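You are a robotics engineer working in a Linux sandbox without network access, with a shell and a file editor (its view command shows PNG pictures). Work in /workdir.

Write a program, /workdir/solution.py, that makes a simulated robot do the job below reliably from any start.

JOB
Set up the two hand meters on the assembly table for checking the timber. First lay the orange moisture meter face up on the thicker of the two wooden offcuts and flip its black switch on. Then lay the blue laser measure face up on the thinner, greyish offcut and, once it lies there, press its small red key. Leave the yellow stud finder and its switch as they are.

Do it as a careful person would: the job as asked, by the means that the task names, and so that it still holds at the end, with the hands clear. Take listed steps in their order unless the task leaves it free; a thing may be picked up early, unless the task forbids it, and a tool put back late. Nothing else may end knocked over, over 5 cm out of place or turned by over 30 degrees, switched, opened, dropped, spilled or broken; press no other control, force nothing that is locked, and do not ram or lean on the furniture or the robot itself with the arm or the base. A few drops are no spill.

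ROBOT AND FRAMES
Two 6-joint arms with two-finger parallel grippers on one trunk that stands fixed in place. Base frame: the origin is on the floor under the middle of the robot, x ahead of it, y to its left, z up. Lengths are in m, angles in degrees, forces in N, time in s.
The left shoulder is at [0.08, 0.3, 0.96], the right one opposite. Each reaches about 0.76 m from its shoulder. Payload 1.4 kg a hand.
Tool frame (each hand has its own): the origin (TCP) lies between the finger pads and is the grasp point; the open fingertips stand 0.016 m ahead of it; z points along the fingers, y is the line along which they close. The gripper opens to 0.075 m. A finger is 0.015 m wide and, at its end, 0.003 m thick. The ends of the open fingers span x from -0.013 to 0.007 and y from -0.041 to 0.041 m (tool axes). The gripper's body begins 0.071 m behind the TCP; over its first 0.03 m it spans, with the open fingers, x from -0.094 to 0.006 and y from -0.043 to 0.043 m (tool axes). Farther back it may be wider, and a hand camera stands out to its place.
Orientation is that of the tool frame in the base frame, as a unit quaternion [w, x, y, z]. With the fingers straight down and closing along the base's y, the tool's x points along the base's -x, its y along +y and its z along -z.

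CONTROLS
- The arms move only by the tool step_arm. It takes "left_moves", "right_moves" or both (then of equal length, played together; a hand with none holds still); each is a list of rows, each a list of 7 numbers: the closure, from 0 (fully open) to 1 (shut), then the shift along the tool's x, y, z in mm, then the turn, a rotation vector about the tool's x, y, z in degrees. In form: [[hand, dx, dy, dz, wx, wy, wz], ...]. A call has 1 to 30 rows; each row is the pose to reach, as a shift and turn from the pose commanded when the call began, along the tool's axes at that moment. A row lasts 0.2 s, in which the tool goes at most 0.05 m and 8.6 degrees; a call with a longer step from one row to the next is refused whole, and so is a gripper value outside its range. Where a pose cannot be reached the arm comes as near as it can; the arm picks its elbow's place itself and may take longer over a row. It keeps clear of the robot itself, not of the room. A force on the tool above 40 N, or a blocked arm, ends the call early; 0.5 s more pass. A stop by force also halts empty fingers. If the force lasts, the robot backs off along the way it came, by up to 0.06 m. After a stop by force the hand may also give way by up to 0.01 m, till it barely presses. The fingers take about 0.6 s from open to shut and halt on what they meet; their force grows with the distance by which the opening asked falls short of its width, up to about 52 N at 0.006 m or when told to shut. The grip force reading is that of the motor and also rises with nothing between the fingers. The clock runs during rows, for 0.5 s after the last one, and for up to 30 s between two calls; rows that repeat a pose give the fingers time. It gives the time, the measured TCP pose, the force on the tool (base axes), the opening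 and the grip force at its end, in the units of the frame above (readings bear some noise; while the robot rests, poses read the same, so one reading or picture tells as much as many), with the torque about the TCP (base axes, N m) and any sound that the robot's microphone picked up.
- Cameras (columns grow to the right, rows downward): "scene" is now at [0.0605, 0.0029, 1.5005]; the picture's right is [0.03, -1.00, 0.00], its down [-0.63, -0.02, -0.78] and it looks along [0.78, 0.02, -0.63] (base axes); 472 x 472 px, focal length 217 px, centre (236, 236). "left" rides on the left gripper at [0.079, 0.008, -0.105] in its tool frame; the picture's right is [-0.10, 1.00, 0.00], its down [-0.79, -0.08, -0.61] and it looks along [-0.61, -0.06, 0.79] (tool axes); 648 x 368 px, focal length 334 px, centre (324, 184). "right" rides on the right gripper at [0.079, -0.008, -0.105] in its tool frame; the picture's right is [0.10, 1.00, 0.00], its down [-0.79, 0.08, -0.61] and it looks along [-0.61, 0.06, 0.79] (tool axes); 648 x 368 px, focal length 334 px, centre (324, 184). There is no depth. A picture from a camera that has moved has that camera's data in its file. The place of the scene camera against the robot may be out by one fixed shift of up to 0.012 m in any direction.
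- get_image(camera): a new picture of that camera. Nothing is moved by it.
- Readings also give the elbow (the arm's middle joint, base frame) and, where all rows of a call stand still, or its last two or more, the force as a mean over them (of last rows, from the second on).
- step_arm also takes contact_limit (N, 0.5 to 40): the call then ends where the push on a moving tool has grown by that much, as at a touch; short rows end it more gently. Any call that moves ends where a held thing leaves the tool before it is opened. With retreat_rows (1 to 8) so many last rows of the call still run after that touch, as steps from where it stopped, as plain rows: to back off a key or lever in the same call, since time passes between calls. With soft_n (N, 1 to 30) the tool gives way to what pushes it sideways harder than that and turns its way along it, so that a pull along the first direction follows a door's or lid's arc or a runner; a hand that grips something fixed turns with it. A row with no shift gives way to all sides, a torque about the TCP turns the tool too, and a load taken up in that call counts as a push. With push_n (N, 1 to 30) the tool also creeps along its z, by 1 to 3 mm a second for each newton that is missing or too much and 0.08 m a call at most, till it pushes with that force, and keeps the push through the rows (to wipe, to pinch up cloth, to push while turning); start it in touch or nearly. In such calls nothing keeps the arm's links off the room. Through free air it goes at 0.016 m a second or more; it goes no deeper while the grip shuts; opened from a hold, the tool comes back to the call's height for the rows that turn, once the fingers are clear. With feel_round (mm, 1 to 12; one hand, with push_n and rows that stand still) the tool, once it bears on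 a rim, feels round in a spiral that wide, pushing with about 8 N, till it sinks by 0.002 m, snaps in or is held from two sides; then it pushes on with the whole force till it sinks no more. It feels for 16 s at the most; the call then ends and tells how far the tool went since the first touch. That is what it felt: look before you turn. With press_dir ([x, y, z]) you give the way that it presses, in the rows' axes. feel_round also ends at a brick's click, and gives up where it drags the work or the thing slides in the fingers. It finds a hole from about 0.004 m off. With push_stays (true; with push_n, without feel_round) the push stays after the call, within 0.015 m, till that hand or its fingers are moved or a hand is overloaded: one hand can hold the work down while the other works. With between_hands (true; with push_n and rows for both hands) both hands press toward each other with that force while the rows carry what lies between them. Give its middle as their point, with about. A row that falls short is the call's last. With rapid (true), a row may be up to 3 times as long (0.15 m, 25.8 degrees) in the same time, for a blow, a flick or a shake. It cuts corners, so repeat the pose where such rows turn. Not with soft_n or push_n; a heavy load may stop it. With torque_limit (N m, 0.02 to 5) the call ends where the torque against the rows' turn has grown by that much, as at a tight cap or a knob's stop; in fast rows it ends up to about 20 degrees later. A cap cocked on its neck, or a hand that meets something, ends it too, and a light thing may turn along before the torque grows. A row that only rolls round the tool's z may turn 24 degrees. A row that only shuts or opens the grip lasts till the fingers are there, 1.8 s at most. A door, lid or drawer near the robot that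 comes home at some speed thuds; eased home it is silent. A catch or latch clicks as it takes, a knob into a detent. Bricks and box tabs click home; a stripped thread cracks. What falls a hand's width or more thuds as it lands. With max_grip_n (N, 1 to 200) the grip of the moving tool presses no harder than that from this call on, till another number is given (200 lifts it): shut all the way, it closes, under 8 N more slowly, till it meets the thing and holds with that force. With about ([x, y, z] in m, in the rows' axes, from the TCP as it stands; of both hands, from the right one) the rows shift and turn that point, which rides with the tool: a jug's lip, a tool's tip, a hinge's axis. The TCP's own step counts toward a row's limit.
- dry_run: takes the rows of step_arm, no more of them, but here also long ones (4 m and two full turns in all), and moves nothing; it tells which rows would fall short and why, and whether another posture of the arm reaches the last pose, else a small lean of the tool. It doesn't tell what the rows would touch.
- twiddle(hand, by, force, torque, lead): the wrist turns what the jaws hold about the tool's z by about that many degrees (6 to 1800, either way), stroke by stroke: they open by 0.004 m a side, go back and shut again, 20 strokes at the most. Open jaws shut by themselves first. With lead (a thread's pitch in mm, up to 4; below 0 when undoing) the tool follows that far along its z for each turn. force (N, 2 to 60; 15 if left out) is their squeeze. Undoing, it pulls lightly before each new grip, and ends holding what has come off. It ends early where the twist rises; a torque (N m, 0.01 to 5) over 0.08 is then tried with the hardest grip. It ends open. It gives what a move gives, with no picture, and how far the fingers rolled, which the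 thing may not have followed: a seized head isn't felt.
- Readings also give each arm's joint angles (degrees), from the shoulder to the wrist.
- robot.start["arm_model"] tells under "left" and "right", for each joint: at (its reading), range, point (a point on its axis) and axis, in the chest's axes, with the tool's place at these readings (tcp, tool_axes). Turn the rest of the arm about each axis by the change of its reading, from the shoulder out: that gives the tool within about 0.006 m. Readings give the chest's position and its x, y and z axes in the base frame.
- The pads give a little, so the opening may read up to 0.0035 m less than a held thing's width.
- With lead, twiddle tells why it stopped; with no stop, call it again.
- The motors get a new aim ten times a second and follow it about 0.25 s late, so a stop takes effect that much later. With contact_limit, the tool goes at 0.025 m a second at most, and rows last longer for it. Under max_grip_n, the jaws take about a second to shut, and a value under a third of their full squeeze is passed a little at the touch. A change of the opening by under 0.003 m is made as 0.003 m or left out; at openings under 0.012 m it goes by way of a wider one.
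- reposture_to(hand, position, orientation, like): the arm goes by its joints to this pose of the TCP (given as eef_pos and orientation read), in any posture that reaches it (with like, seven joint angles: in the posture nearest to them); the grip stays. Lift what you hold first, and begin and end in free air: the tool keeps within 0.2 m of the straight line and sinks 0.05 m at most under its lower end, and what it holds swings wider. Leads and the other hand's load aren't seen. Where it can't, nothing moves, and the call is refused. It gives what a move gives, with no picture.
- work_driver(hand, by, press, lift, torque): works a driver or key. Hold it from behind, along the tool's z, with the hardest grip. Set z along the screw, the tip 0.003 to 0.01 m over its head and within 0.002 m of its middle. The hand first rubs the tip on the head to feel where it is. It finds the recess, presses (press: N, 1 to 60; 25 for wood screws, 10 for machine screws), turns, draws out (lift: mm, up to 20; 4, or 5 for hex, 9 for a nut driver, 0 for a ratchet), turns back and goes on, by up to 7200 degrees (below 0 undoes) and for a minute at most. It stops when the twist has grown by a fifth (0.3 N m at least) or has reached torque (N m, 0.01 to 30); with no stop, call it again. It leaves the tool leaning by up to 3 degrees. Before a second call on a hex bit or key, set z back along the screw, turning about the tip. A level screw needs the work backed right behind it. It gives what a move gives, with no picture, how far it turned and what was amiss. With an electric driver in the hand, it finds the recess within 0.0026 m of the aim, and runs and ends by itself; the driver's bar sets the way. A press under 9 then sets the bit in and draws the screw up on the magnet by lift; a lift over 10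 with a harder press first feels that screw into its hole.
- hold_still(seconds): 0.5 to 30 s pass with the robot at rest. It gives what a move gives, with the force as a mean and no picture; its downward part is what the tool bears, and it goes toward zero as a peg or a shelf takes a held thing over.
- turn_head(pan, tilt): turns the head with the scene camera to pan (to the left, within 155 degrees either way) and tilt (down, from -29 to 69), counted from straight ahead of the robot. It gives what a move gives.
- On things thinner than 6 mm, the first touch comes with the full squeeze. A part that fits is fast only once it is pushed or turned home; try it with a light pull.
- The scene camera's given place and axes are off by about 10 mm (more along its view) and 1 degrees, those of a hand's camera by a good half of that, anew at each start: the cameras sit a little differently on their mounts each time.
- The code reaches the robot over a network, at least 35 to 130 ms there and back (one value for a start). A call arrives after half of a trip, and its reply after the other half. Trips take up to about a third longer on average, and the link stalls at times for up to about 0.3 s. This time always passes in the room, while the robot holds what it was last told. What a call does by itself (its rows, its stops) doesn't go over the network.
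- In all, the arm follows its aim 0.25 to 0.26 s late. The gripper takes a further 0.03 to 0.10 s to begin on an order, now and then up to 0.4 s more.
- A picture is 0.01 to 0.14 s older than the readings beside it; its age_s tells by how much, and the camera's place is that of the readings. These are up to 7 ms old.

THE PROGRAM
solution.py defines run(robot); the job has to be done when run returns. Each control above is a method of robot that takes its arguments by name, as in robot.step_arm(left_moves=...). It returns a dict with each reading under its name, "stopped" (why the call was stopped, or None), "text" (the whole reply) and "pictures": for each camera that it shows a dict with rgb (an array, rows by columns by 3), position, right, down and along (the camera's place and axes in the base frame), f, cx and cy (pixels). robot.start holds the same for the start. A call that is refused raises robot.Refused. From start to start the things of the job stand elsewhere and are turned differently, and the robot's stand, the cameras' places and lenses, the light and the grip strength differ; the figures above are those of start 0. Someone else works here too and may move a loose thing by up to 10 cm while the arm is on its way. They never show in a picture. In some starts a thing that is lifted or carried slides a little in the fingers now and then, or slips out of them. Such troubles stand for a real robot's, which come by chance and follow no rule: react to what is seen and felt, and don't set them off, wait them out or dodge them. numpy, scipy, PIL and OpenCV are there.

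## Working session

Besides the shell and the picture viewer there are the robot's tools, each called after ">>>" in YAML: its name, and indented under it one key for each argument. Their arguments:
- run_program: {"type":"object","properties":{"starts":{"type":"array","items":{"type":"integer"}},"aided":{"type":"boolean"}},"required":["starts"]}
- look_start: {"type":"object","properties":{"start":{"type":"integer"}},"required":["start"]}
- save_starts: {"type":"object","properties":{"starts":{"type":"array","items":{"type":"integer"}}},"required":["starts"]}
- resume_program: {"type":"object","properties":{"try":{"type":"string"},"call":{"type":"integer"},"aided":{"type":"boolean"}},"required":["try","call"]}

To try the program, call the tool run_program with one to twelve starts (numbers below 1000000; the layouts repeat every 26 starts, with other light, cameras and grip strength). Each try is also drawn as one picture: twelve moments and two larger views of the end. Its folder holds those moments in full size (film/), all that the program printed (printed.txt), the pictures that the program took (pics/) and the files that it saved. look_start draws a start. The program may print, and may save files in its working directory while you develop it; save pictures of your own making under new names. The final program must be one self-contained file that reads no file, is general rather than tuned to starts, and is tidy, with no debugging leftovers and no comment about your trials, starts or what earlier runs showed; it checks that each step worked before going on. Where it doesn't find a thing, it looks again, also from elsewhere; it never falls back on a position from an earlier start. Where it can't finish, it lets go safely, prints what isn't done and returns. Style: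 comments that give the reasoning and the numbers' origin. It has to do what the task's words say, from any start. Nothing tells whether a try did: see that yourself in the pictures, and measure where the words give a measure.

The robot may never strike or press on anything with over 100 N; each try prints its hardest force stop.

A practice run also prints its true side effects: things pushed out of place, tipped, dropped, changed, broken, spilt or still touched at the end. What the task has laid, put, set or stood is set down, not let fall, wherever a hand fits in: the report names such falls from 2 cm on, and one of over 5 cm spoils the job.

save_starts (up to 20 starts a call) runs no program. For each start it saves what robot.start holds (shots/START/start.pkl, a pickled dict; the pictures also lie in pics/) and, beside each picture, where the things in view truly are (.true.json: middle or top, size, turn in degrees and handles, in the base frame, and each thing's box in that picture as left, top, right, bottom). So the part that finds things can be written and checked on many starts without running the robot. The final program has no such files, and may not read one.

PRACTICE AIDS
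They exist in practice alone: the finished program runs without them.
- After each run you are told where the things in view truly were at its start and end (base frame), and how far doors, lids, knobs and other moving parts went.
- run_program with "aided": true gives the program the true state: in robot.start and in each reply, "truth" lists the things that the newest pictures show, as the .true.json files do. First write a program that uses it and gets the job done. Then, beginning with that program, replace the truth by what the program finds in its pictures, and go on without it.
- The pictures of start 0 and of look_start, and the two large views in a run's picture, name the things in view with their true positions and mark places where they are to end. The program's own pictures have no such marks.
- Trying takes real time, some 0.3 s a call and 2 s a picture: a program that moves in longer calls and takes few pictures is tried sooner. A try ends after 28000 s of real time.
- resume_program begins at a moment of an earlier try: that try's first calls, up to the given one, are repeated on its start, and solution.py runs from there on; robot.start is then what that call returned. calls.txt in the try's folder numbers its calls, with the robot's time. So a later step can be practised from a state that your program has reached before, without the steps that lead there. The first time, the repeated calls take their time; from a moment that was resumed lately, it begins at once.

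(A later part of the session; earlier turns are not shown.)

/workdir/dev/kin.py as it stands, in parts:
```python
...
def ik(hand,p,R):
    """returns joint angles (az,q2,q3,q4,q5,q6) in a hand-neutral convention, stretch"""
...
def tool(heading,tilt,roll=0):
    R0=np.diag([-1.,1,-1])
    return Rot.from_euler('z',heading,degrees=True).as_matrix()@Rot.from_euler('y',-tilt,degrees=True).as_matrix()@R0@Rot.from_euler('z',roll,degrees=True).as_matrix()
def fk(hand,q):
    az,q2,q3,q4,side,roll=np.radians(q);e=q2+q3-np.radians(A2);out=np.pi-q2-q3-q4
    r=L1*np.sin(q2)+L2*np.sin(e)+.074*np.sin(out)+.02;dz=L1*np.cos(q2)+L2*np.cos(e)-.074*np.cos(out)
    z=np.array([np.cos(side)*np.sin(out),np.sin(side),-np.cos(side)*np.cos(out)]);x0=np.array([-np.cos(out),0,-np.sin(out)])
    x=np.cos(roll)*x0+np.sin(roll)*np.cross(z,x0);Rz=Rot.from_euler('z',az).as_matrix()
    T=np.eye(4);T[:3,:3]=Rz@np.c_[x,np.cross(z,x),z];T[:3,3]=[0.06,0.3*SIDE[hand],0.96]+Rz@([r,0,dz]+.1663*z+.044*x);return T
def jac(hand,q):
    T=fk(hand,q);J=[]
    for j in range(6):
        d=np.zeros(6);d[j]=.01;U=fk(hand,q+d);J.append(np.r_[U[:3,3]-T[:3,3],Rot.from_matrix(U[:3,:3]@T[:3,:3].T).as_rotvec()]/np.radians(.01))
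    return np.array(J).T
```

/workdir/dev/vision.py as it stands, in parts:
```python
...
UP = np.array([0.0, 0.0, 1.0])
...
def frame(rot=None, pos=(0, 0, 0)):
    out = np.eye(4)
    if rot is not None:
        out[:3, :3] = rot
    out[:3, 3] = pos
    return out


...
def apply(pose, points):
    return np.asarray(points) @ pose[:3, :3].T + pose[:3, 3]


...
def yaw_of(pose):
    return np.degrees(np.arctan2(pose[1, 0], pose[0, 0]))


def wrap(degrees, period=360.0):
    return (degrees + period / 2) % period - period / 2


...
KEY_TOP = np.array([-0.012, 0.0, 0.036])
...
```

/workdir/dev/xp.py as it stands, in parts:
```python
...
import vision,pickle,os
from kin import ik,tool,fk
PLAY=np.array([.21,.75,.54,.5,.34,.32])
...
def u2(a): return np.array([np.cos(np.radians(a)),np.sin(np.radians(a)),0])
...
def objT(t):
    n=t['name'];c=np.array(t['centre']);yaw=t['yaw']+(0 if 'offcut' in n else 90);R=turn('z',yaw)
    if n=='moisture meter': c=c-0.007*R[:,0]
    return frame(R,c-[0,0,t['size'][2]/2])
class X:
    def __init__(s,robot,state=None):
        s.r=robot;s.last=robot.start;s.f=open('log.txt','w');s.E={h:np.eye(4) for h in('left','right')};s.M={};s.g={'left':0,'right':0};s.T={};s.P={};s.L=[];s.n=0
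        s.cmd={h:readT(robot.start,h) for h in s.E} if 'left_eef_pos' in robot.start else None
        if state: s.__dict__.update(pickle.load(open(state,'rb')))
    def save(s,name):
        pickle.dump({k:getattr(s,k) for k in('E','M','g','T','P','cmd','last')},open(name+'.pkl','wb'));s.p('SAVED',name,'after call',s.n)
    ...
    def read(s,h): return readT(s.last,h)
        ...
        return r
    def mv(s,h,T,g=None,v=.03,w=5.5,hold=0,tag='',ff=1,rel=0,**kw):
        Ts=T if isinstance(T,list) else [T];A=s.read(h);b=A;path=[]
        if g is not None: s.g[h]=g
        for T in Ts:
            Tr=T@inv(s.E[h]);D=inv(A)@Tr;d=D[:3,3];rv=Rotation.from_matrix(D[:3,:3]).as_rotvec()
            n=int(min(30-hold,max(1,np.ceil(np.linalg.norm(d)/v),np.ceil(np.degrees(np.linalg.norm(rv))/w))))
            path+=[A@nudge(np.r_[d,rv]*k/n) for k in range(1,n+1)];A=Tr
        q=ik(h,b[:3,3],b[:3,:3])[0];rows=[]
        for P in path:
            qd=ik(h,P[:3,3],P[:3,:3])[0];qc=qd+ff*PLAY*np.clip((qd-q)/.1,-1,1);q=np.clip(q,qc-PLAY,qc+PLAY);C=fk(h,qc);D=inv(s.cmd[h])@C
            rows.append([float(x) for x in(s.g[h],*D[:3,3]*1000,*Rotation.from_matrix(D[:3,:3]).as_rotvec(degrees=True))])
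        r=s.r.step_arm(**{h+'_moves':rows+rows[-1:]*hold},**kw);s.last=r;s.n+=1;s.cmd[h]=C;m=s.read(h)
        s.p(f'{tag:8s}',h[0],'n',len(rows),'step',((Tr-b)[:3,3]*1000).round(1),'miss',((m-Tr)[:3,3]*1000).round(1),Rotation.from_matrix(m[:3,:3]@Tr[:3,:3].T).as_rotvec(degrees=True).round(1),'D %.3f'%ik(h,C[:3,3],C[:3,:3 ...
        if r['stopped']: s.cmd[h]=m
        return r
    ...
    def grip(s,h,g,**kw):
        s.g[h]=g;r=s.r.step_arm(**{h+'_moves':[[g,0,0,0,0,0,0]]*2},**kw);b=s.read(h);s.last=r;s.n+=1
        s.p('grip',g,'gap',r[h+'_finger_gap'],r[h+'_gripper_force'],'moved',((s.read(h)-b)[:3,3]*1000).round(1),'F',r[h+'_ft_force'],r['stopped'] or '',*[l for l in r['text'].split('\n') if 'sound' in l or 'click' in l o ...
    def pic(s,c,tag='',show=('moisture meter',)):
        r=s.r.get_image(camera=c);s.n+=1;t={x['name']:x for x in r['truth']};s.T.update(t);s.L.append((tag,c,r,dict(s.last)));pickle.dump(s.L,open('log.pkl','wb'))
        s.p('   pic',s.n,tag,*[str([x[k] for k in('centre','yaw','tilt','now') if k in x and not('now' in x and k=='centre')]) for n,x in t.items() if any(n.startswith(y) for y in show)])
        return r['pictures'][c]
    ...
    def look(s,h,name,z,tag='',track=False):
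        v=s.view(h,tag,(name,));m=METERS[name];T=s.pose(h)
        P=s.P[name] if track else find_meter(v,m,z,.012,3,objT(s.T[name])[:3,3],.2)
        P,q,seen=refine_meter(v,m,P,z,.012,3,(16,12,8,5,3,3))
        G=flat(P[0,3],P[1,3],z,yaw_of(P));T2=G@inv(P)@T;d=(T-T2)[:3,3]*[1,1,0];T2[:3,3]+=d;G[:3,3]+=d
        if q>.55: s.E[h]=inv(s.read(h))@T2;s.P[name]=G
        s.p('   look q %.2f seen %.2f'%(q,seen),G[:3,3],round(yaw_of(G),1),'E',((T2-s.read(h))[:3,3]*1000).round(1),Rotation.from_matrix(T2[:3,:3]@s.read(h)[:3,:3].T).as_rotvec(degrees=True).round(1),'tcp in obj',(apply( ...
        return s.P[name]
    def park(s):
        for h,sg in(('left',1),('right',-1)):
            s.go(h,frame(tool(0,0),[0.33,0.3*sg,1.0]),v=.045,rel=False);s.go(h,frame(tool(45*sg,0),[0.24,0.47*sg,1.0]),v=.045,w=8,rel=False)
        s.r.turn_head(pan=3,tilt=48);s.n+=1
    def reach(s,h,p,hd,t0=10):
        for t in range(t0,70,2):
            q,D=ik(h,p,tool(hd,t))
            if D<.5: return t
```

```bash
cd /workdir; cat dev/vision.py; cat dev/tv.py
```

```text
import cv2
import numpy as np
from scipy.optimize import least_squares
from scipy.spatial.transform import Rotation
from scipy.special import expit

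UP = np.array([0.0, 0.0, 1.0])
TABLE_Z = 0.900


def frame(rot=None, pos=(0, 0, 0)):
    out = np.eye(4)
    if rot is not None:
        out[:3, :3] = rot
    out[:3, 3] = pos
    return out


def turn(axis, degrees):
    return Rotation.from_euler(axis, degrees, degrees=True).as_matrix()


def nudge(six):
    """Frame of a shift (m) and a rotation vector (rad)."""
    return frame(Rotation.from_rotvec(six[3:]).as_matrix(), six[:3])


def apply(pose, points):
    return np.asarray(points) @ pose[:3, :3].T + pose[:3, 3]


def flat(x, y, z, yaw):
    return frame(turn("z", yaw), (x, y, z))


def yaw_of(pose):
    return np.degrees(np.arctan2(pose[1, 0], pose[0, 0]))


def wrap(degrees, period=360.0):
    return (degrees + period / 2) % period - period / 2


inv = np.linalg.inv


def rounded_box(size, radius, centre):
    steps = np.linspace(0, np.pi / 2, 5)
    octant = np.array([[np.cos(e) * np.cos(a), np.cos(e) * np.sin(a), np.sin(e)] for e in steps for a in steps])
    corner = np.array(size) / 2 - radius + radius * np.unique(octant.round(6), axis=0)
    return np.vstack([corner * (i, j, k) for i in (-1, 1) for j in (-1, 1) for k in (-1, 1)]) + centre


LEVER_PIVOT = np.array([-0.020, 0.0, 0.028])
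LEVER_SIZE = np.array([0.0068, 0.0136, 0.026])
LEVER_THROW = 25.0
KEY_TOP = np.array([-0.012, 0.0, 0.036])
KEY_RADIUS = 0.009


def lever_points(lean):
    return rounded_box(LEVER_SIZE, 0.002, UP * LEVER_SIZE[2] / 2) @ turn("y", lean).T + LEVER_PIVOT


def key_points():
    a = np.linspace(0, 2 * np.pi, 24, endpoint=False)
    ring = KEY_RADIUS * np.c_[np.cos(a), np.sin(a), 0 * a]
    return np.vstack([KEY_TOP + 0.88 * ring, KEY_TOP + ring - 0.0012 * UP, KEY_TOP + ring - 0.007 * UP])


class Meter:
    def __init__(self, colour, size, display, panel):
        self.colour, self.size = colour, np.array(size)
        half, edge = self.size / 2, 0.007
        self.hull = rounded_box(size, edge, UP * half[2])
        self.display = None if display is None else np.array(
            [[x, y, size[2] + 0.0003] for x in display[:2] for y in (-display[2], display[2])])
        self.panels = [np.array([[x, side * (half[1] + 0.0004), z] for x in panel[:2] for z in panel[2:]])
                       for side in (-1, 1)]
        points, areas = [], []
        for axis in range(3):
            u, v = [k for k in range(3) if k != axis]
            counts = np.ceil(self.size / 0.004).astype(int)
            grid = np.meshgrid(*[((np.arange(counts[k]) + 0.5) / counts[k] - 0.5) * size[k] for k in (u, v)])
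            for side in (-1, 1):
                face = np.full((grid[0].size, 3), side * half[axis])
                face[:, u], face[:, v] = grid[0].ravel(), grid[1].ravel()
                points.append(face)
                areas.append(np.full(len(face), size[u] * size[v] / len(face)))
        points = np.vstack(points)
        core = np.clip(points, edge - half, half - edge)
        reach = np.linalg.norm(points - core, axis=1, keepdims=True)
        self.normals = (points - core) / reach
        self.points = core + edge * self.normals + UP * half[2]
        self.areas = np.concatenate(areas) * (edge / reach[:, 0]) ** 2
        x, y, z = self.points.T
        top = self.normals[:, 2] > 0.9
        self.kinds = np.zeros(len(x), int)
        self.kinds[(abs(self.normals[:, 1]) > 0.9) & (x > panel[0]) & (x < panel[1]) & (z > panel[2]) & (z < panel[3])] = 1
        if display is not None:
            self.kinds[top & (x > display[0]) & (x < display[1]) & (abs(y) < display[2])] = 2
        if colour == "blue":
            self.kinds[top & (np.hypot(x - KEY_TOP[0], y) < KEY_RADIUS)] = 3
        else:
            self.kinds[top & (abs(x - LEVER_PIVOT[0]) < 0.008) & (abs(y) < 0.006)] = 1


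METERS = {
    "moisture meter": Meter("orange", (0.120, 0.048, 0.028), (0.0188, 0.0412, 0.0182), (-0.0487, -0.0052, 0.0062, 0.0223)),
    "laser measure": Meter("blue", (0.115, 0.050, 0.028), (0.0131, 0.0434, 0.0191), (-0.0463, -0.005, 0.0063, 0.0225)),
    "stud finder": Meter("yellow", (0.140, 0.060, 0.030), None, (-0.057, -0.007, 0.006, 0.023)),
}


def camera_frame(picture):
    axes = np.c_[picture["right"], picture["down"], picture["along"]]
    return frame(Rotation.from_matrix(axes).as_matrix(), picture["position"])


class View:
    def __init__(self, picture, pose):
        self.pose = pose
        self.rgb = picture["rgb"].astype(np.float32)
        self.f = picture["f"]
        self.centre = np.array([picture["cx"], picture["cy"]]) - 0.5
        self.logs = np.log(cv2.GaussianBlur(self.rgb, (0, 0), 0.6) + 12)
        self.free = np.zeros(self.rgb.shape[:2], np.float32)
        self.free[3:-3, 3:-3] = 1

    def classify(self):
        spots = np.stack(np.meshgrid(np.arange(0.48, 0.8, 0.005), np.arange(-0.4, 0.45, 0.005), TABLE_Z), -1)
        pixels = self.project(spots.reshape(-1, 3))
        seen = sample(self.logs, pixels)[sample(self.free, pixels) > 0.99]
        tint = -np.diff(seen, axis=1)
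        woody = (np.abs(tint - (0.10, 0.18)) < (0.11, 0.16)).all(1)
        if woody.sum() > 60:
            self.wood = np.median(seen[woody], axis=0)
        else:
            self.wood = np.median(self.logs) + np.array([0.10, 0.0, -0.18])
        self.tone = self.logs - self.wood.astype(np.float32)
        red, green, blue = np.moveaxis(self.tone, 2, 0)
        warm, yellow = red - green, green - blue
        is_red = expit((warm - 0.12) / 0.03) * expit((0.5 * warm - 0.24 - yellow) / 0.03)
        is_blue = expit((-warm - 0.3 * yellow - 0.27) / 0.02)
        glow = warm - 0.4 * np.minimum(yellow, 0.3) + 0.25 * np.clip(red, -0.3, 0.12)
        is_orange = expit((glow - 0.085) / 0.012) * expit((yellow + 0.15 - 0.5 * warm) / 0.03)
        self.maps = {
            "orange": is_orange,
            "blue": is_blue,
            "yellow": expit((yellow - 1.2 * warm - 0.13) / 0.02) * expit((0.15 - warm) / 0.02) * expit(yellow / 0.03),
            "red": is_red,
            "dark": expit((-green - 0.3) / 0.08) * expit(-yellow / 0.03) * (1 - is_blue) * (1 - is_red),
        }

    def pixels(self, in_camera):
        return in_camera[..., :2] / np.maximum(in_camera[..., 2:], 0.01) * self.f + self.centre

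    def project(self, points):
        return self.pixels(apply(inv(self.pose), points))

    def on_level(self, pixel, z):
        ray = self.pose[:3, :3] @ np.r_[(pixel - self.centre) / self.f, 1.0]
        return self.pose[:3, 3] + ray * (z - self.pose[2, 3]) / min(ray[2], -1e-3)

    def cover(self, points, margin):
        local = apply(inv(self.pose), points)
        local = local[local[:, 2] > 0.012]
        if len(local) > 2:
            hull = cv2.convexHull(self.pixels(local).clip(-4000, 4000).astype(np.int32))
            cv2.fillConvexPoly(self.free, hull, 0)
            cv2.polylines(self.free, [hull], True, 0, 2 * margin + 1)


def sample(image, pixels):
    pixels = pixels.astype(np.float32)
    shape = pixels.shape[:-1]
    pixels = pixels.reshape(-1, shape[-1], 2)
    values = cv2.remap(image, pixels, None, cv2.INTER_LINEAR, borderMode=cv2.BORDER_CONSTANT)
    return values.reshape(shape + image.shape[2:])


def flat_poses(states):
    poses = np.tile(np.eye(4), (len(states), 1, 1))
    c, s = np.cos(np.radians(states[:, 3])), np.sin(np.radians(states[:, 3]))
    poses[:, 0, 0], poses[:, 0, 1], poses[:, 1, 0], poses[:, 1, 1] = c, -s, s, c
    poses[:, :3, 3] = states[:, :3]
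    return poses


def climb(score, start, spread, rounds=8, count=70):
    """Cross-entropy search for the state with the highest score."""
    rng = np.random.default_rng(0)
    best, shape = np.array(start, float), np.diag(spread)
    for _ in range(rounds):
        states = best + rng.standard_normal((count, len(best))) @ shape
        states[0] = best
        scores = score(states)
        elite = states[np.argsort(-scores)[:count // 7]]
        spread_now = (elite - best).T @ (elite - best) / len(elite)
        shape = np.linalg.cholesky(0.7 * spread_now + 0.15 * shape.T @ shape + 1e-14 * np.eye(len(best))).T
        best = elite[0]
    return best, scores.max()


def meter_layers(view, meter):
    body, dark, red = view.maps[meter.colour], view.maps["dark"], view.maps["red"]
    other = (1 - body) * (1 - dark) * (1 - red)
    key = red if meter.colour == "blue" else 0 * red
    layers = [body - other - (red - key), dark - other - 0.3 * body, 0.4 * other - 0.8 * body - dark, 2 * red - other]
    return [(layer * view.free).astype(np.float32) for layer in layers]


def meter_score(view, meter, layers, poses):
    local = inv(view.pose) @ poses
    eye = -np.einsum("kji,kj->ki", local[:, :3, :3], local[:, :3, 3])
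    facing = eye @ meter.normals.T - (meter.points * meter.normals).sum(1)
    total = 0.0
    for kind, layer in enumerate(layers):
        chosen = (meter.kinds == kind) & (facing.max(0) > 0)
        if chosen.any():
            points = meter.points[chosen] @ local[:, :3, :3].transpose(0, 2, 1) + local[:, None, :3, 3]
            area = meter.areas[chosen] * facing[:, chosen].clip(0) * view.f ** 2 / points[..., 2].clip(0.02) ** 3
            total = total + (area * sample(layer, view.pixels(points))).sum(1)
    return total + np.zeros(len(poses))


def outline(view, local, points, step=5.0):
    inside = apply(local, points)
    keep = inside[:, 2] > 0.012
    if keep.sum() < 3:
        return np.zeros((0, 3)), np.zeros((0, 2))
    points, inside = points[keep], inside[keep]
    pixels = view.pixels(inside)
    a = cv2.convexHull(pixels.astype(np.float32), returnPoints=False)[:, 0]
    b = np.roll(a, -1)
    lengths = np.linalg.norm(pixels[b] - pixels[a], axis=1) + 1e-9
    run = np.r_[0, np.cumsum(lengths)]
    count = int(np.clip(run[-1] / step, 12, 200))
    along = (np.arange(count) + 0.5) / count * run[-1]
    k = np.searchsorted(run, along) - 1
    a, b, t = a[k], b[k], (along - run[k]) / lengths[k]
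    t = t * inside[a, 2] / (t * inside[a, 2] + (1 - t) * inside[b, 2])
    way = (pixels[b] - pixels[a]) / lengths[k, None]
    return points[a] + (points[b] - points[a]) * t[:, None], np.c_[way[:, 1], -way[:, 0]]


def find_edges(view, inner, pixels, normals, reach):
    steps = np.arange(-reach - 4, reach + 4.01, 0.5)
    line = pixels[:, None] + normals[:, None] * steps[None, :, None]
    across = np.c_[-normals[:, 1], normals[:, 0]][:, None]
    inside, colour = (sum(sample(image, line + k * across) for k in (-1.5, 0, 1.5)) / 3 for image in (inner, view.rgb))
    drop = sum(np.roll(inside, k, 1) - np.roll(inside, -k, 1) for k in (3, 4, 5, 6)) / 4
    slope = np.linalg.norm(np.roll(colour, 1, 1) - np.roll(colour, -1, 1), axis=2)
    rows = np.arange(len(pixels))
    best = (drop.clip(0) * slope)[:, 8:-8].argmax(1) + 8
    near = np.stack([slope[rows, best + k] for k in range(-2, 3)], 1)
    near = (near - 0.5 * near.max(1, keepdims=True)).clip(0) + 1e-6
    found = pixels + normals * (steps[best] + 0.5 * near @ np.arange(-2, 3) / near.sum(1))[:, None]
    seen = sample(view.free, np.stack([found, pixels])).min(0) > 0.99
    return found, seen & (drop[rows, best] > 0.4), seen


def refine_meter(view, meter, pose, height, height_sd, lean_sd, reaches):
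    body, dark, red = view.maps[meter.colour], view.maps["dark"], view.maps["red"]
    to_camera = inv(view.pose)
    for reach in reaches:
        local = to_camera @ pose
        eye = inv(local)[:3, 3]
        parts = [(meter.hull, body)]
        if meter.display is not None and eye[2] - meter.size[2] > 0.12 * np.linalg.norm(eye):
            parts.append((meter.display, (1 - body) * (1 - dark) * (1 - red)))
        parts += [(panel, dark) for panel in meter.panels
                  if eye[1] * np.sign(panel[0, 1]) - meter.size[1] / 2 > 0.2 * np.linalg.norm(eye)]
        if meter.colour == "blue":
            parts.append((key_points(), red))
        pieces = []
        for index, (points, inner) in enumerate(parts):
            points, normals = outline(view, local, points)
            if len(points):
                found, good, seen = find_edges(view, inner, view.pixels(apply(local, points)), normals,
                                               reach if index == 0 else min(reach, 8))
                pieces.append((points, normals, found, good, seen))
        if not pieces:
            return pose, 0.0, 0.0
        points, normals, found, good, seen = (np.concatenate(column) for column in zip(*pieces))

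        def misses(six):
            return ((view.pixels(apply(local @ nudge(six), points)) - found) * normals).sum(1)

        scale = max(reach / 4, 0.8)

        def cost(six):
            miss = misses(six)[good] / scale
            moved = pose @ nudge(six)
            robust = 0.5 * np.sign(miss) * np.sqrt(np.log1p(miss ** 2))
            return np.r_[robust, (moved[2, 3] - height) / height_sd, moved[:2, 2] / np.radians(lean_sd),
                         six[:3] / 0.03, six[3:] / 0.3]

        six = least_squares(cost, np.zeros(6), x_scale=[0.001] * 3 + [0.01] * 3, method="lm", max_nfev=150).x
        pose = pose @ nudge(six)
    agree = good & (np.abs(misses(six)) < 1.5)
    return pose, agree.sum() / max(seen.sum(), 1), seen.mean()


def find_meter(view, meter, height, height_sd, lean_sd, near=None, radius=0.2):
    layers = meter_layers(view, meter)
    mask = cv2.morphologyEx(((view.maps[meter.colour] > 0.5) & (view.free > 0)).astype(np.uint8),
                            cv2.MORPH_CLOSE, np.ones((3, 3), np.uint8))
    _, _, stats, middles = cv2.connectedComponentsWithStats(mask)
    seeds = []
    for area, middle in zip(stats[1:, 4], middles[1:]):
        spot = view.on_level(middle, height + 0.6 * meter.size[2])
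        span = view.f * meter.size[1] / np.linalg.norm(spot - view.pose[:3, 3])
        if area > 0.25 * span ** 2 and np.linalg.norm(spot[:2] - near[:2]) < radius:
            seeds.append((area, spot))
    seeds = sorted(seeds, key=lambda seed: -seed[0])[:3]
    if not seeds:
        return None

    def score(states):
        return meter_score(view, meter, layers, flat_poses(states)) / seeds[0][0] \
            - 0.01 * ((states[:, 2] - height) / height_sd) ** 2

    shifts = (-0.024, -0.012, 0, 0.012, 0.024)
    tries = []
    for yaw in range(0, 360, 20):
        states = np.array([[spot[0] + dx, spot[1] + dy, height, yaw] for _, spot in seeds for dx in shifts for dy in shifts])
        scores = score(states)
        tries.append((scores.max(), states[scores.argmax()]))
    tries.sort(key=lambda entry: -entry[0])
    starts = [tries[0][1], next(s for _, s in tries if abs(wrap(s[3] - tries[0][1][3], 180)) > 30)]
    spread = [0.008, 0.008, height_sd / 2, 8]
    state, _ = max((climb(score, start + [0, 0, 0, half], spread, rounds=10) for start in starts for half in (0, 180)),
                   key=lambda entry: entry[1])
    return flat(*state)


OPEN_GAP = 0.075
FINGER_RIMS = [np.array(rim) / 1000 for rim in (
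    [(-20.5, 0, -6.5), (-12.4, 0, 3.6), (-3, 0, 13), (5, 0, 13.3), (7, 2.5, 14), (7, 5.2, 0), (7, 7.5, -13),
     (7, 9.8, -19.5), (7, 12.5, -25)],)]
FINGER_HULL = np.array([(7, 0, 14), (7, 3, 14), (-3, 0, 14), (-3, 3, 14), (-21, 0, -6), (-70, 0, -66), (7, 0, -70),
                        (7, 13, -25), (7, 32, -52), (7, 32, -70)]) / 1000
PALM = np.array([(x, y, z) for x in (-0.094, 0.008) for y in (-0.07, 0.07) for z in (-0.066, -0.09)])


def finger(points, side, gap):
    return (points + (0, gap / 2, 0)) * (1, side, 1)


def fit_mount(view, brightness, nominal):
    """Camera pose in the tool frame from the open fingers' outline."""
    smooth = cv2.GaussianBlur(brightness, (0, 0), 1.0)
    slopes = np.dstack([cv2.Sobel(smooth, -1, 1, 0), cv2.Sobel(smooth, -1, 0, 1)]) / 8
    points, normals = [], []
    for side in (-1, 1):
        rim = finger(FINGER_RIMS[0], side, OPEN_GAP)
        pixels = view.pixels(apply(inv(nominal), rim))
        for a, b, pa, pb in zip(rim, rim[1:], pixels, pixels[1:]):
            normal = np.array([pb[1] - pa[1], pa[0] - pb[0]]) / np.linalg.norm(pb - pa)
            normal *= np.sign(normal @ (pa - pixels.mean(0)))
            points += [a + (b - a) * t for t in (0.1, 0.3, 0.5, 0.7, 0.9)]
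            normals += [normal] * 5
    points, normals = apply(inv(nominal), points), np.array(normals)

    def score(states):
        turned = points + np.cross(states[:, None, 3:], points)
        rise = (sample(slopes, view.pixels(turned + states[:, None, :3])) * normals).sum(2)
        return np.tanh(rise / 0.15).mean(1) - 0.002 * ((states / ([0.004, 0.004, 0.008] + [0.008] * 3)) ** 2).sum(1)

    across, depth = np.arange(-0.016, 0.0161, 0.0008), np.arange(-0.026, 0.0261, 0.002)
    grid = np.stack(np.meshgrid(across, across, depth, 0, 0, 0), -1).reshape(-1, 6)
    start = grid[np.concatenate([score(chunk) for chunk in np.array_split(grid, 8)]).argmax()]
    state, quality = climb(score, start, [0.0004, 0.0004, 0.001, 0.002, 0.002, 0.004], rounds=12, count=140)
    return nominal @ inv(nudge(state)), quality
from vision import *
import pickle,glob,sys,time
from PIL import Image
np.set_printoptions(precision=4,suppress=True,linewidth=170)
def objT(t):
    n=t['name'];c=np.array(t['centre']);yaw=t['yaw']+(0 if 'offcut' in n else 90)
    R=turn('z',yaw)
    if n=='moisture meter': c=c-0.007*R[:,0]
    return frame(R,c-[0,0,t['size'][2]/2])
def readT(l,h):
    q=l[h+'_orientation'];return frame(Rotation.from_quat([q[1],q[2],q[3],q[0]]).as_matrix(),l[h+'_eef_pos'])
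def draw(v,items,s=1,im=None):
    im=cv2.resize(v.rgb.astype(np.uint8),None,fx=s,fy=s,interpolation=cv2.INTER_CUBIC) if im is None else im
    for pts in items:
        loc=apply(inv(v.pose),pts);loc=loc[loc[:,2]>.012]
        if len(loc)<2: continue
        uv=(v.pixels(loc)+.5)*s-.5;h=cv2.convexHull((uv*16).astype(np.int32))
        cv2.polylines(im,[h],True,(0,255,0),1,cv2.LINE_AA,4)
    return im
def parts(n,P,lean=-25):
    m=METERS[n];o=[m.hull]+([m.display] if m.display is not None else [])
    eye=0
    o+=m.panels
    if n=='laser measure':o.append(key_points())
    if n=='moisture meter':o.append(lever_points(lean))
    return [apply(P,x) for x in o]
def sheet(ims,cols,out='/workdir/z.png'):
    ims=list(ims)
    while len(ims)%cols: ims.append(ims[0]*0)
    Image.fromarray(np.vstack([np.hstack(ims[i:i+cols]) for i in range(0,len(ims),cols)])).save(out)
def logs(pat):
    for d in sorted(glob.glob('/workdir/runs/'+pat)):
        yield d.split('/')[-1],pickle.load(open(d+'/log.pkl','rb'))
```

```bash
cd /workdir; cat runs/014_start103/log.txt | head -30; cat runs/014_start103/calls.txt | head -14; cat > solution.py <<'EOF'
import sys;sys.path.insert(0,'/workdir/dev')
from xp import *
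def run(robot):
    x=X(robot,'/workdir/runs/014_start103/near.pkl');h='right';n='moisture meter';x.n=11
    P=x.P[n];hd=wrap(yaw_of(P)-25,180)+25
    at=lambda a,z,t:frame(tool(hd,t),apply(P,[a,0,z]))
    x.mv(h,at(-.05,.07,58),v=.01,hold=2);P=x.look(h,n,.9,'near',True);hd=wrap(yaw_of(P)-25,180)+25
    lev=lambda l,t,dz=0,r=.021:at(-.02+r*np.sin(np.radians(l)),.028+r*np.cos(np.radians(l))+dz,t)
    x.mv(h,lev(-25,58),v=.005,hold=2,g=.4);x.pic(h)
    x.grip(h,1);x.pic(h);x.save('pinch')
    x.mv(h,lev(-25,58,-.012),v=.004,hold=1,tag='down');x.pic(h)
    for d in range(6,43,6):
        x.mv(h,lev(-25+d,58-d,-.012),w=2,hold=1,tag='rot%d'%d);x.pic(h)
    x.grip(h,.4);x.pic(h)
    x.mv(h,at(-.05,.08,30));x.pic(h)
EOF
```

```text
         l n 3 step [-67.7  -1.  114.6] miss [-2.2  0.5 -2.8] [-0.2  0.6  0. ] r-c [-2.2  0.5 -2.8] D 0.406 F [-3.8, 0.9, -2.9] gap 0.075 
         l n 6 step [-87.8 169.5   2.8] miss [-1.4 -1.6 -0.3] [ 0.2  0.1 -0.2] r-c [-1.4 -1.6 -0.3] D 0.390 F [-3.8, -1.8, -3.2] gap 0.075 
         r n 3 step [-68.    2.4 115.5] miss [-0.3 -0.6 -4.5] [0.  0.7 0. ] r-c [-0.3 -0.6 -4.5] D 0.406 F [-1.6, 0.4, -2.7] gap 0.075 
         r n 6 step [ -89.7 -169.4    4.5] miss [-1.1  2.  -0.7] [-0.1  0.1  0.2] r-c [-1.1  2.  -0.7] D 0.390 F [-2.7, 2.9, -2.2] gap 0.075 
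   pic 6  [[0.555, -0.021, 0.914], -100.0, 0]
         r n 9 step [121.1 168.   60.7] miss [ 1.1 -0.8 -1.8] [0.1 0.3 0. ] D 0.432 F [-0.7, -0.9, -0.5] gap 0.075 
         r n 11 step [ 59.  303.6 -18.2] miss [-1.2  0.3  0.4] [0.  0.1 0.2] D 0.500 F [-7.0, -9.7, -6.8] gap 0.075 
   pic 9 far [[0.555, -0.021, 0.914], -100.0, 0] [-0.0]
   look q 1.00 seen 1.00 [ 0.5425 -0.0117  0.9   ] -9.1 E [ 0.   0.  -3.3] [-1.8  0.6 -0. ] tcp in obj [-124.4   -5.   137.1]
         r n 3 step [ 54.1  -3.8 -57.1] miss [ 0.5 -0.2 -4.5] [-0.2  0.6 -0. ] D 0.468 F [-1.3, -0.6, 1.1] gap 0.075 
   pic 11 near [[0.555, -0.021, 0.914], -100.0, 0] [-0.0]
   look q 0.72 seen 1.00 [ 0.5445 -0.0153  0.9   ] -9.1 E [ 0.4  0.  -4.3] [-2.3  0.7 -0.2] tcp in obj [-72.1   3.   74.5]
SAVED near after call 11
         r n 3 step [  9.4  -4.7 -22.5] miss [ 0.1 -0.9 -2.9] [-0.3  0.3  0.2] D 0.455 F [3.0, 4.6, 0.5] gap 0.0 
   pic 13 near [[0.555, -0.021, 0.914], -100.0, 0] [-0.0]
   look q 1.00 seen 0.56 [ 0.5442 -0.0153  0.9   ] -9.1 E [ 0.4  0.1 -5.4] [-2.5  1.4 -0.2] tcp in obj [-61.5  -0.8  48. ]
-0.048   r n 5 step [13.3 -1.4  2. ] miss [ 0.7  0.2 -0.9] [0.3 0.  0.1] D 0.461 F [-3.7, -3.5, -1.6] gap 0.0 
   pic 15  [[0.555, -0.021, 0.914], -100.0, 0] [-0.0]
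-0.042   r n 2 step [ 5.3 -1.1  0.9] miss [-1.5 -0.7 -1.1] [-0.3  0.3 -0. ] D 0.465 F [-6.9, -4.2, -2.3] gap 0.0 
   pic 17  [[0.556, -0.021, 0.914], -100.0, 0] [0.0]
-0.036   r n 3 step [ 7.4 -0.3  1.1] miss [-0.2  0.9 -0.8] [-0.1  0.2  0.2] D 0.468 F [-8.1, -7.1, -3.0] gap 0.0 
   pic 19  [[0.563, -0.022, 0.914], -100.0, 0] [0.0]
-0.030   r n 3 step [ 6.1 -1.8  0.8] miss [-1.   0.2 -0.5] [0.1 0.4 0.2] D 0.471 F [-7.4, -5.4, -2.7] gap 0.0 
   pic 21  [[0.568, -0.023, 0.914], -100.0, 0] [0.0]
-0.024   r n 3 step [ 6.9 -1.2  0.5] miss [-0.9 -0.6 -0.4] [-0.1  0.3  0.1] D 0.474 F [-5.6, -4.3, -1.8] gap 0.0 
   pic 23  [[0.575, -0.024, 0.914], -100.0, 0] [0.1]
-0.018   r n 3 step [ 6.9 -0.3  0.4] miss [-1.   0.3 -0.2] [-0.   0.5  0.2] D 0.478 F [-2.0, 0.0, -0.1] gap 0.0 
   pic 25  [[0.58, -0.024, 0.914], -100.0, 0] [0.1]
-0.012   r n 3 step [ 6.9 -1.3  0.2] miss [ 0.7  0.9 -0.5] [-0.1 -0.2  0.2] D 0.481 F [-5.8, -4.2, -1.5] gap 0.0 
   pic 27  [[0.588, -0.025, 0.914], -100.0, 0] [0.1]
1 1.2 s step_arm
2 3.0 s step_arm
3 4.2 s step_arm
4 6.0 s step_arm
5 7.2 s turn_head
6 7.2 s get_image
7 9.8 s step_arm
8 12.6 s step_arm
9 12.7 s get_image
10 15.2 s step_arm
11 15.3 s get_image
12 17.4 s step_arm
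13 17.5 s get_image
14 19.3 s step_arm
```

>>> resume_program:
  try: "runs/014_start103"
  call: 11
  aided: true

```text
start 103: the program crashed; ended at 37 s after 25 calls; force stops 0; side effects: damp meter is still touched; picture: runs/015_start103/film.png
truly, at the start (base frame, m): moisture meter middle [0.555, -0.021, 0.914], turned -100.0 degrees; stud offcut middle [0.596, -0.144, 0.919], turned 2.0 degrees; laser measure middle [0.508, 0.09, 0.914], turned 58.0 degrees; floor plank offcut middle [0.569, 0.257, 0.91], turned 3.0 degrees; stud finder middle [0.702, 0.068, 0.915], turned -156.0 degrees; smoke detector middle [0.61, -0.302, 0.918], turned -90.0 degrees; smoke detector battery cover middle [0.634, -0.302, 0.939], turned to -0.0 degrees (shut 0.0, open 110.0); wire nut middle [0.536, -0.337, 0.687], turned -73.0 degrees; wire nut middle [0.537, -0.375, 0.687], turned -104.0 degrees; dry cell middle [0.557, -0.216, 0.681], turned -89.0 degrees; dust cloth middle [0.624, 0.499, 0.902], its own corners [[0.494, 0.616, 0.901], [0.505, 0.377, 0.902], [0.747, 0.387, 0.901], [0.735, 0.622, 0.901]], 100% lying open; dry cell middle [0.558, -0.143, 0.681], turned -87.0 degrees; batteries drawer middle [0.654, -0.25, 0.7], slid to 0.0 (shut 0.0, open 0.34); dry cell middle [0.558, -0.073, 0.681], turned -86.0 degrees; magnetic catch middle [0.572, 0.644, 0.68], turned -96.0 degrees
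truly, at the end (base frame, m): moisture meter middle [0.545, -0.031, 0.916], turned -100.0 degrees; stud offcut middle [0.596, -0.144, 0.919], turned 2.0 degrees; moisture meter switch middle [0.52, -0.029, 0.942], turned to 35.7 degrees (shut 0.0, open 50.0); laser measure middle [0.508, 0.09, 0.914], turned 58.0 degrees; floor plank offcut middle [0.569, 0.257, 0.91], turned 3.0 degrees; laser measure m button middle [0.518, 0.084, 0.932], slid to -0.0 (shut 0.0, open 0.004); stud finder middle [0.702, 0.068, 0.915], turned -156.0 degrees; bulb test board switch middle [0.785, 0.01, 0.941], turned to -0.0 degrees (shut 0.0, open 50.0); smoke detector middle [0.61, -0.302, 0.918], turned -90.0 degrees; smoke detector battery cover middle [0.634, -0.302, 0.939], turned to -0.0 degrees (shut 0.0, open 110.0); blackened bulb middle [0.85, 0.05, 1.013], turned -90.0 degrees; spare lamp holder middle [0.85, -0.13, 0.925], turned -90.0 degrees; new bulb middle [0.85, -0.13, 0.983], turned -90.0 degrees; batteries drawer middle [0.654, -0.25, 0.7], slid to 0.0 (shut 0.0, open 0.34); dust cloth middle [0.624, 0.499, 0.902], its own corners [[0.494, 0.616, 0.901], [0.505, 0.377, 0.902], [0.747, 0.387, 0.901], [0.735, 0.622, 0.901]], 100% lying open
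truly, parts that move: smoke detector battery cover turns from 0 (shut) to 110 (open) degrees: -0 at the start, -0 to -0 on the way, -0 at the end; batteries drawer slides from 0 (shut) to 340 (open) mm: 0 at the start, 0 to 0 on the way, 0 at the end; moisture meter switch turns from 0 (shut) to 50 (open) degrees: -0 at the start, -0 to 35.7 on the way, 35.7 at the end; laser measure m button slides from 0 (shut) to 4 (open) mm: -0 at the start, -0 to -0 on the way, -0 at the end; bulb test board switch turns from 0 (shut) to 50 (open) degrees: -0 at the start, -0 to -0 on the way, -0 at the end; smoke detector test button slides from 0 (shut) to 4 (open) mm: -0 at the start, -0 to -0 on the way, -0 at the end; stud finder switch turns from 0 (shut) to 50 (open) degrees: -0 at the start, -0 to -0 on the way, -0 at the end
Traceback (most recent call last):
  File "solution.py", line 15, in run
    x.mv(h,at(-.05,.08,30));x.pic(h)
    ~~~~^^^^^^^^^^^^^^^^^^^
  File "/workdir/dev/xp.py", line 45, in mv
    r=s.r.step_arm(**{h+'_moves':rows+rows[-1:]*hold},**kw);s.last=r;s.n+=1;s.cmd[h]=C;m=s.read(h)
Refused: row 1 steps farther than a row can; nothing moved
```

```bash
cd /workdir; cat runs/015_start103/log.txt; ls runs/015_start103/pics; python3 dev/mont.py 4 0.6 runs/015_start103/pics/*right*.png; cat dev/mont.py
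```

```text
         r n 4 step [20.  -6.4 -4.8] miss [-0.1 -1.2 -2.4] [-0.3  0.3 -0.1] D 0.411 F [4.4, 4.3, 0.8] gap 0.075 
   pic 13 near [[0.555, -0.021, 0.914], -100.0, 0] [-0.0]
   look q 0.49 seen 0.92 [ 0.5434 -0.0139  0.9   ] -9.3 E [ 1.7 -0.1 -5.3] [-2.3  1.4 -0.9] tcp in obj [-48.5  -2.6  66.3]
         r n 6 step [ 20.9  -2.1 -20.6] miss [-0.5 -0.3 -2.2] [-0.3  0.3 -0.1] D 0.414 F [-5.0, -3.1, -0.1] gap 0.0449 
   pic 15  [[0.555, -0.021, 0.914], -100.0, 0] [-0.0]
grip 1 gap 0.0132 55.3 moved [2.7 2.1 2.4] F [-3.2, -2.1, -0.3] 
   pic 17  [[0.556, -0.018, 0.914], -100.0, 1] [0.0]
SAVED pinch after call 17
down     r n 4 step [ -2.2  -1.8 -12.2] miss [ 4.   2.2 12.4] [ 0.7 -2.1 -0.4] D 0.406 F [1.4, 3.2, 6.0] gap 0.0132 
   pic 19  [[0.559, -0.018, 0.916], -100.0, 2] [-0.0]
rot6     r n 5 step [ -1.6  -2.6 -11.4] miss [ 4.4  1.9 11.6] [ 0.7 -2.1 -0.2] D 0.430 F [-4.6, -3.3, -0.1] gap 0.0132 
   pic 21  [[0.559, -0.018, 0.915], -100.0, 1] [4.8]
rot12    r n 4 step [ -1.8  -2.3 -10.9] miss [ 4.8  1.9 11.4] [ 0.4 -1.9 -0.1] D 0.451 F [-6.7, -6.3, -0.5] gap 0.0132 
   pic 23  [[0.56, -0.018, 0.914], -100.0, 1] [11.0]
rot18    r n 4 step [ -2.3  -2.3 -11. ] miss [ 4.5  1.8 11.2] [ 0.4 -2.   0.1] D 0.472 F [-5.4, -2.7, 0.4] gap 0.0132 
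   pic 25  [[0.56, -0.018, 0.914], -100.0, 1] [16.9]
rot24    r n 4 step [ -1.8  -2.2 -11. ] miss [ 4.4  1.6 11.6] [ 0.5 -1.8 -0. ] D 0.493 F [-7.1, -4.3, 0.9] gap 0.0132 
   pic 27  [[0.56, -0.018, 0.914], -100.0, 1] [23.0]
rot30    r n 4 step [ -1.8  -2.1 -11.7] miss [ 4.6  2.1 12.4] [ 0.6 -2.6  0.3] D 0.513 F [-9.1, -5.3, -2.2] gap 0.0132 
   pic 29  [[0.56, -0.018, 0.914], -100.0, 1] [28.3]
rot36    r n 5 step [ -2.   -2.5 -12.8] miss [ 0.  -1.2 15. ] [ 2.2 -5.3 -0.1] D 0.516 F [-4.1, -2.1, 3.2] gap 0.0132 
   pic 31  [[0.554, -0.023, 0.915], -101.0, 3] [31.8]
rot42    r n 6 step [  2.5   0.8 -15.6] miss [-8.3 -7.9 16.2] [ 3.7 -7.6 -0.1] D 0.516 F [-2.1, -0.1, 6.2] gap 0.0132 
   pic 33  [[0.547, -0.028, 0.916], -101.0, 5] [35.7]
grip 0.4 gap 0.0451 0.0 moved [-3.8  1.8 -5. ] F [-1.2, -0.1, 5.9] 
   pic 35  [[0.545, -0.031, 0.916], -100.0, 6] [35.7]
014_right.json
014_right.png
016_right.json
016_right.png
019_right.json
019_right.png
021_right.json
021_right.png
023_right.json
023_right.png
025_right.json
025_right.png
028_right.json
028_right.png
030_right.json
030_right.png
033_right.json
033_right.png
035_right.json
035_right.png
037_right.json
037_right.png
040_right.json
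040_right.png
042_right.json
042_right.png
import sys
from PIL import Image, ImageDraw
def mont(files,out,cols=2,scale=1.0,rot=True):
    ims=[]
    for f in files:
        im=Image.open(f).convert('RGB')
        if rot and im.size[0]==648: im=im.rotate(180)
        im=im.resize((int(im.size[0]*scale),int(im.size[1]*scale)),Image.LANCZOS)
        ImageDraw.Draw(im).text((4,4),'/'.join(f.split('/')[-3:]),fill=(255,255,0));ims.append(im)
    w=max(i.size[0] for i in ims);h=max(i.size[1] for i in ims)
    M=Image.new('RGB',(w*cols,h*((len(ims)+cols-1)//cols)))
    for k,im in enumerate(ims): M.paste(im,((k%cols)*w,(k//cols)*h))
    M.save(out)
if __name__=='__main__':
    mont(sys.argv[3:],'/workdir/z.png',int(sys.argv[1]),float(sys.argv[2]))
```

View /workdir/z.png

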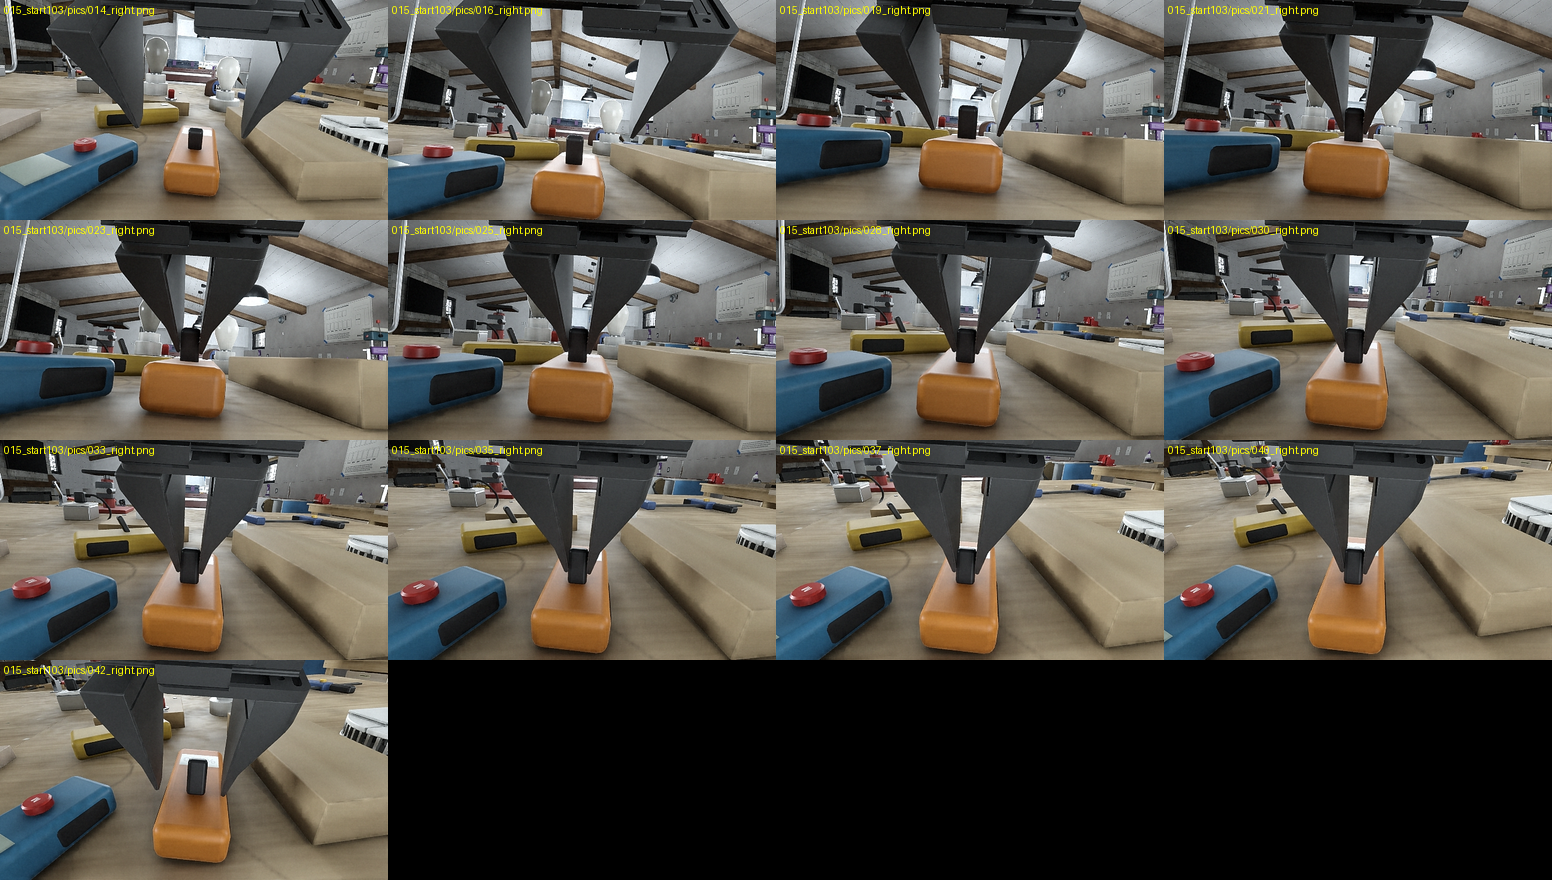

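```bash
cd /workdir; python3 - <<'EOF'
import re
s=open('dev/xp.py').read()
s=s.replace("def mv(s,h,T,g=None,v=.03,w=5.5,hold=0,tag='',ff=1,rel=0,**kw):","def mv(s,h,T,g=None,v=.03,w=5.5,hold=0,tag='',ff=1,rel=0,F=None,**kw):")
s=s.replace("q=np.clip(q,qc-PLAY,qc+PLAY);C=fk(h,qc);","q=np.clip(q,qc-PLAY,qc+PLAY);k=(len(rows)+1)/len(path);F1=np.zeros(3) if F is None else np.array(F,float);Fk=s.F*(1-k)+F1*k;C=fk(h,qc+np.degrees(jac(h,qd)[:3].T@Fk/K));")
s=s.replace("s.n+=1;s.cmd[h]=C;m=s.read(h)","s.n+=1;s.cmd[h]=C;s.F=F1;m=s.read(h)")
s=s.replace("s.L=[];s.n=0","s.L=[];s.n=0;s.F=np.zeros(3)")
s=s.replace("from kin import ik,tool,fk","from kin import ik,tool,fk,jac\nK=np.array([80,80,80,10,10,10.])")
s=s.replace("n=int(min(30-hold,max(1,np.ceil(np.linalg.norm(d)/v),np.ceil(np.degrees(np.linalg.norm(rv))/w))))","n=int(min(30-hold,max(1,np.ceil(np.linalg.norm(d)/v),np.ceil(np.degrees(np.linalg.norm(rv))/w),np.ceil(np.linalg.norm((0 if F is None else np.array(F))-s.F)/1.))))")
open('dev/xp.py','w').write(s)
EOF
cat > solution.py <<'EOF'
import sys;sys.path.insert(0,'/workdir/dev')
from xp import *
def run(robot):
    x=X(robot);x.park();x.pic('scene');h='left';n='laser measure'
    x.mv(h,frame(tool(0,15),[.36,.3,1.06]))
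    P=objT(x.T[n]);hd=wrap(yaw_of(P)+25,180)-25
    p=P[:3,3]-.13*u2(hd)+.14*UP;x.mv(h,frame(tool(hd,x.reach(h,p,hd)),p))
    P=x.look(h,n,.9,'far');hd=wrap(yaw_of(P)+25,180)-25;t=30
    tip=np.array([.007,0,.014])
    def at(z,a=0):
        R=tool(hd,t);return frame(R,apply(P,KEY_TOP)+z*UP-a*u2(hd)-R@tip)
    x.mv(h,at(.04,.03),g=1,hold=2);P=x.look(h,n,.9,'near')
    x.mv(h,at(.01),v=.01,hold=2);P=x.look(h,n,.9,'near',True);x.save('key')
    x.mv(h,at(0),v=.004,hold=1);x.pic(h,'',(n,))
    for f in (1,2,3,4,6,8,10,12,15):
        x.mv(h,at(-.002),F=[0,0,-f],hold=2,tag='F%d'%f);x.pic(h,'',(n,));x.p(x.last[h+'_mean force'],np.array(ik(h,x.cmd[h][:3,3],x.cmd[h][:3,:3])[0]-ik(h,x.read(h)[:3,3],x.read(h)[:3,:3])[0]),x.last[h+'_ft_torque'])
    x.mv(h,at(0),hold=1);x.pic(h,'',(n,))
    x.mv(h,at(.04,.03),hold=1);x.pic(h,'',(n,))
EOF
```

```text
(no output)
```

>>> run_program:
  starts: [103]
  aided: true

```text
start 103: the program ran to its end; ended at 38 s after 37 calls; force stops 0; side effects: none; picture: runs/016_start103/film.png
truly, at the start (base frame, m): moisture meter middle [0.555, -0.021, 0.914], turned -100.0 degrees; stud offcut middle [0.596, -0.144, 0.919], turned 2.0 degrees; laser measure middle [0.508, 0.09, 0.914], turned 58.0 degrees; floor plank offcut middle [0.569, 0.257, 0.91], turned 3.0 degrees; stud finder middle [0.702, 0.068, 0.915], turned -156.0 degrees; smoke detector middle [0.61, -0.302, 0.918], turned -90.0 degrees; smoke detector battery cover middle [0.634, -0.302, 0.939], turned to -0.0 degrees (shut 0.0, open 110.0); wire nut middle [0.536, -0.337, 0.687], turned -73.0 degrees; wire nut middle [0.537, -0.375, 0.687], turned -104.0 degrees; dry cell middle [0.557, -0.216, 0.681], turned -89.0 degrees; dust cloth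 middle [0.624, 0.499, 0.902], its own corners [[0.494, 0.616, 0.901], [0.505, 0.377, 0.902], [0.747, 0.387, 0.901], [0.735, 0.622, 0.901]], 100% lying open; dry cell middle [0.558, -0.143, 0.681], turned -87.0 degrees; batteries drawer middle [0.654, -0.25, 0.7], slid to 0.0 (shut 0.0, open 0.34); dry cell middle [0.558, -0.073, 0.681], turned -86.0 degrees; magnetic catch middle [0.572, 0.644, 0.68], turned -96.0 degrees
truly, at the end (base frame, m): moisture meter middle [0.555, -0.021, 0.914], turned -100.0 degrees; stud offcut middle [0.596, -0.144, 0.919], turned 2.0 degrees; moisture meter switch middle [0.523, -0.016, 0.939], turned to -0.0 degrees (shut 0.0, open 50.0); laser measure middle [0.507, 0.09, 0.914], turned 58.0 degrees; floor plank offcut middle [0.569, 0.257, 0.91], turned 3.0 degrees; laser measure m button middle [0.517, 0.084, 0.932], slid to -0.0 (shut 0.0, open 0.004); stud finder middle [0.702, 0.068, 0.915], turned -156.0 degrees; stud finder switch middle [0.7, 0.072, 0.941], turned to -0.0 degrees (shut 0.0, open 50.0); bulb test board switch middle [0.785, 0.01, 0.941], turned to -0.0 degrees (shut 0.0, open 50.0); nine volt battery middle [0.571, -0.531, 0.908], turned -70.0 degrees; blackened bulb middle [0.85, 0.05, 1.013], turned -90.0 degrees; smoke detector test button middle [0.578, -0.302, 0.94], slid to -0.0 (shut 0.0, open 0.004); smoke detector middle [0.61, -0.302, 0.918], turned -90.0 degrees; wire nut middle [0.502, -0.445, 0.687], turned -86.0 degrees; new bulb middle [0.85, -0.13, 0.983], turned -90.0 degrees; smoke detector battery cover middle [0.634, -0.302, 0.939], turned to -0.0 degrees (shut 0.0, open 110.0)
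truly, parts that move: smoke detector battery cover turns from 0 (shut) to 110 (open) degrees: -0 at the start, -0 to -0 on the way, -0 at the end; batteries drawer slides from 0 (shut) to 340 (open) mm: 0 at the start, 0 to 0 on the way, 0 at the end; moisture meter switch turns from 0 (shut) to 50 (open) degrees: -0 at the start, -0 to -0 on the way, -0 at the end; laser measure m button slides from 0 (shut) to 4 (open) mm: -0 at the start, -0 to 4 on the way, -0 at the end; stud finder switch turns from 0 (shut) to 50 (open) degrees: -0 at the start, -0 to -0 on the way, -0 at the end; bulb test board switch turns from 0 (shut) to 50 (open) degrees: -0 at the start, -0 to -0 on the way, -0 at the end; smoke detector test button slides from 0 (shut) to 4 (open) mm: -0 at the start, -0 to -0 on the way, -0 at the end
```

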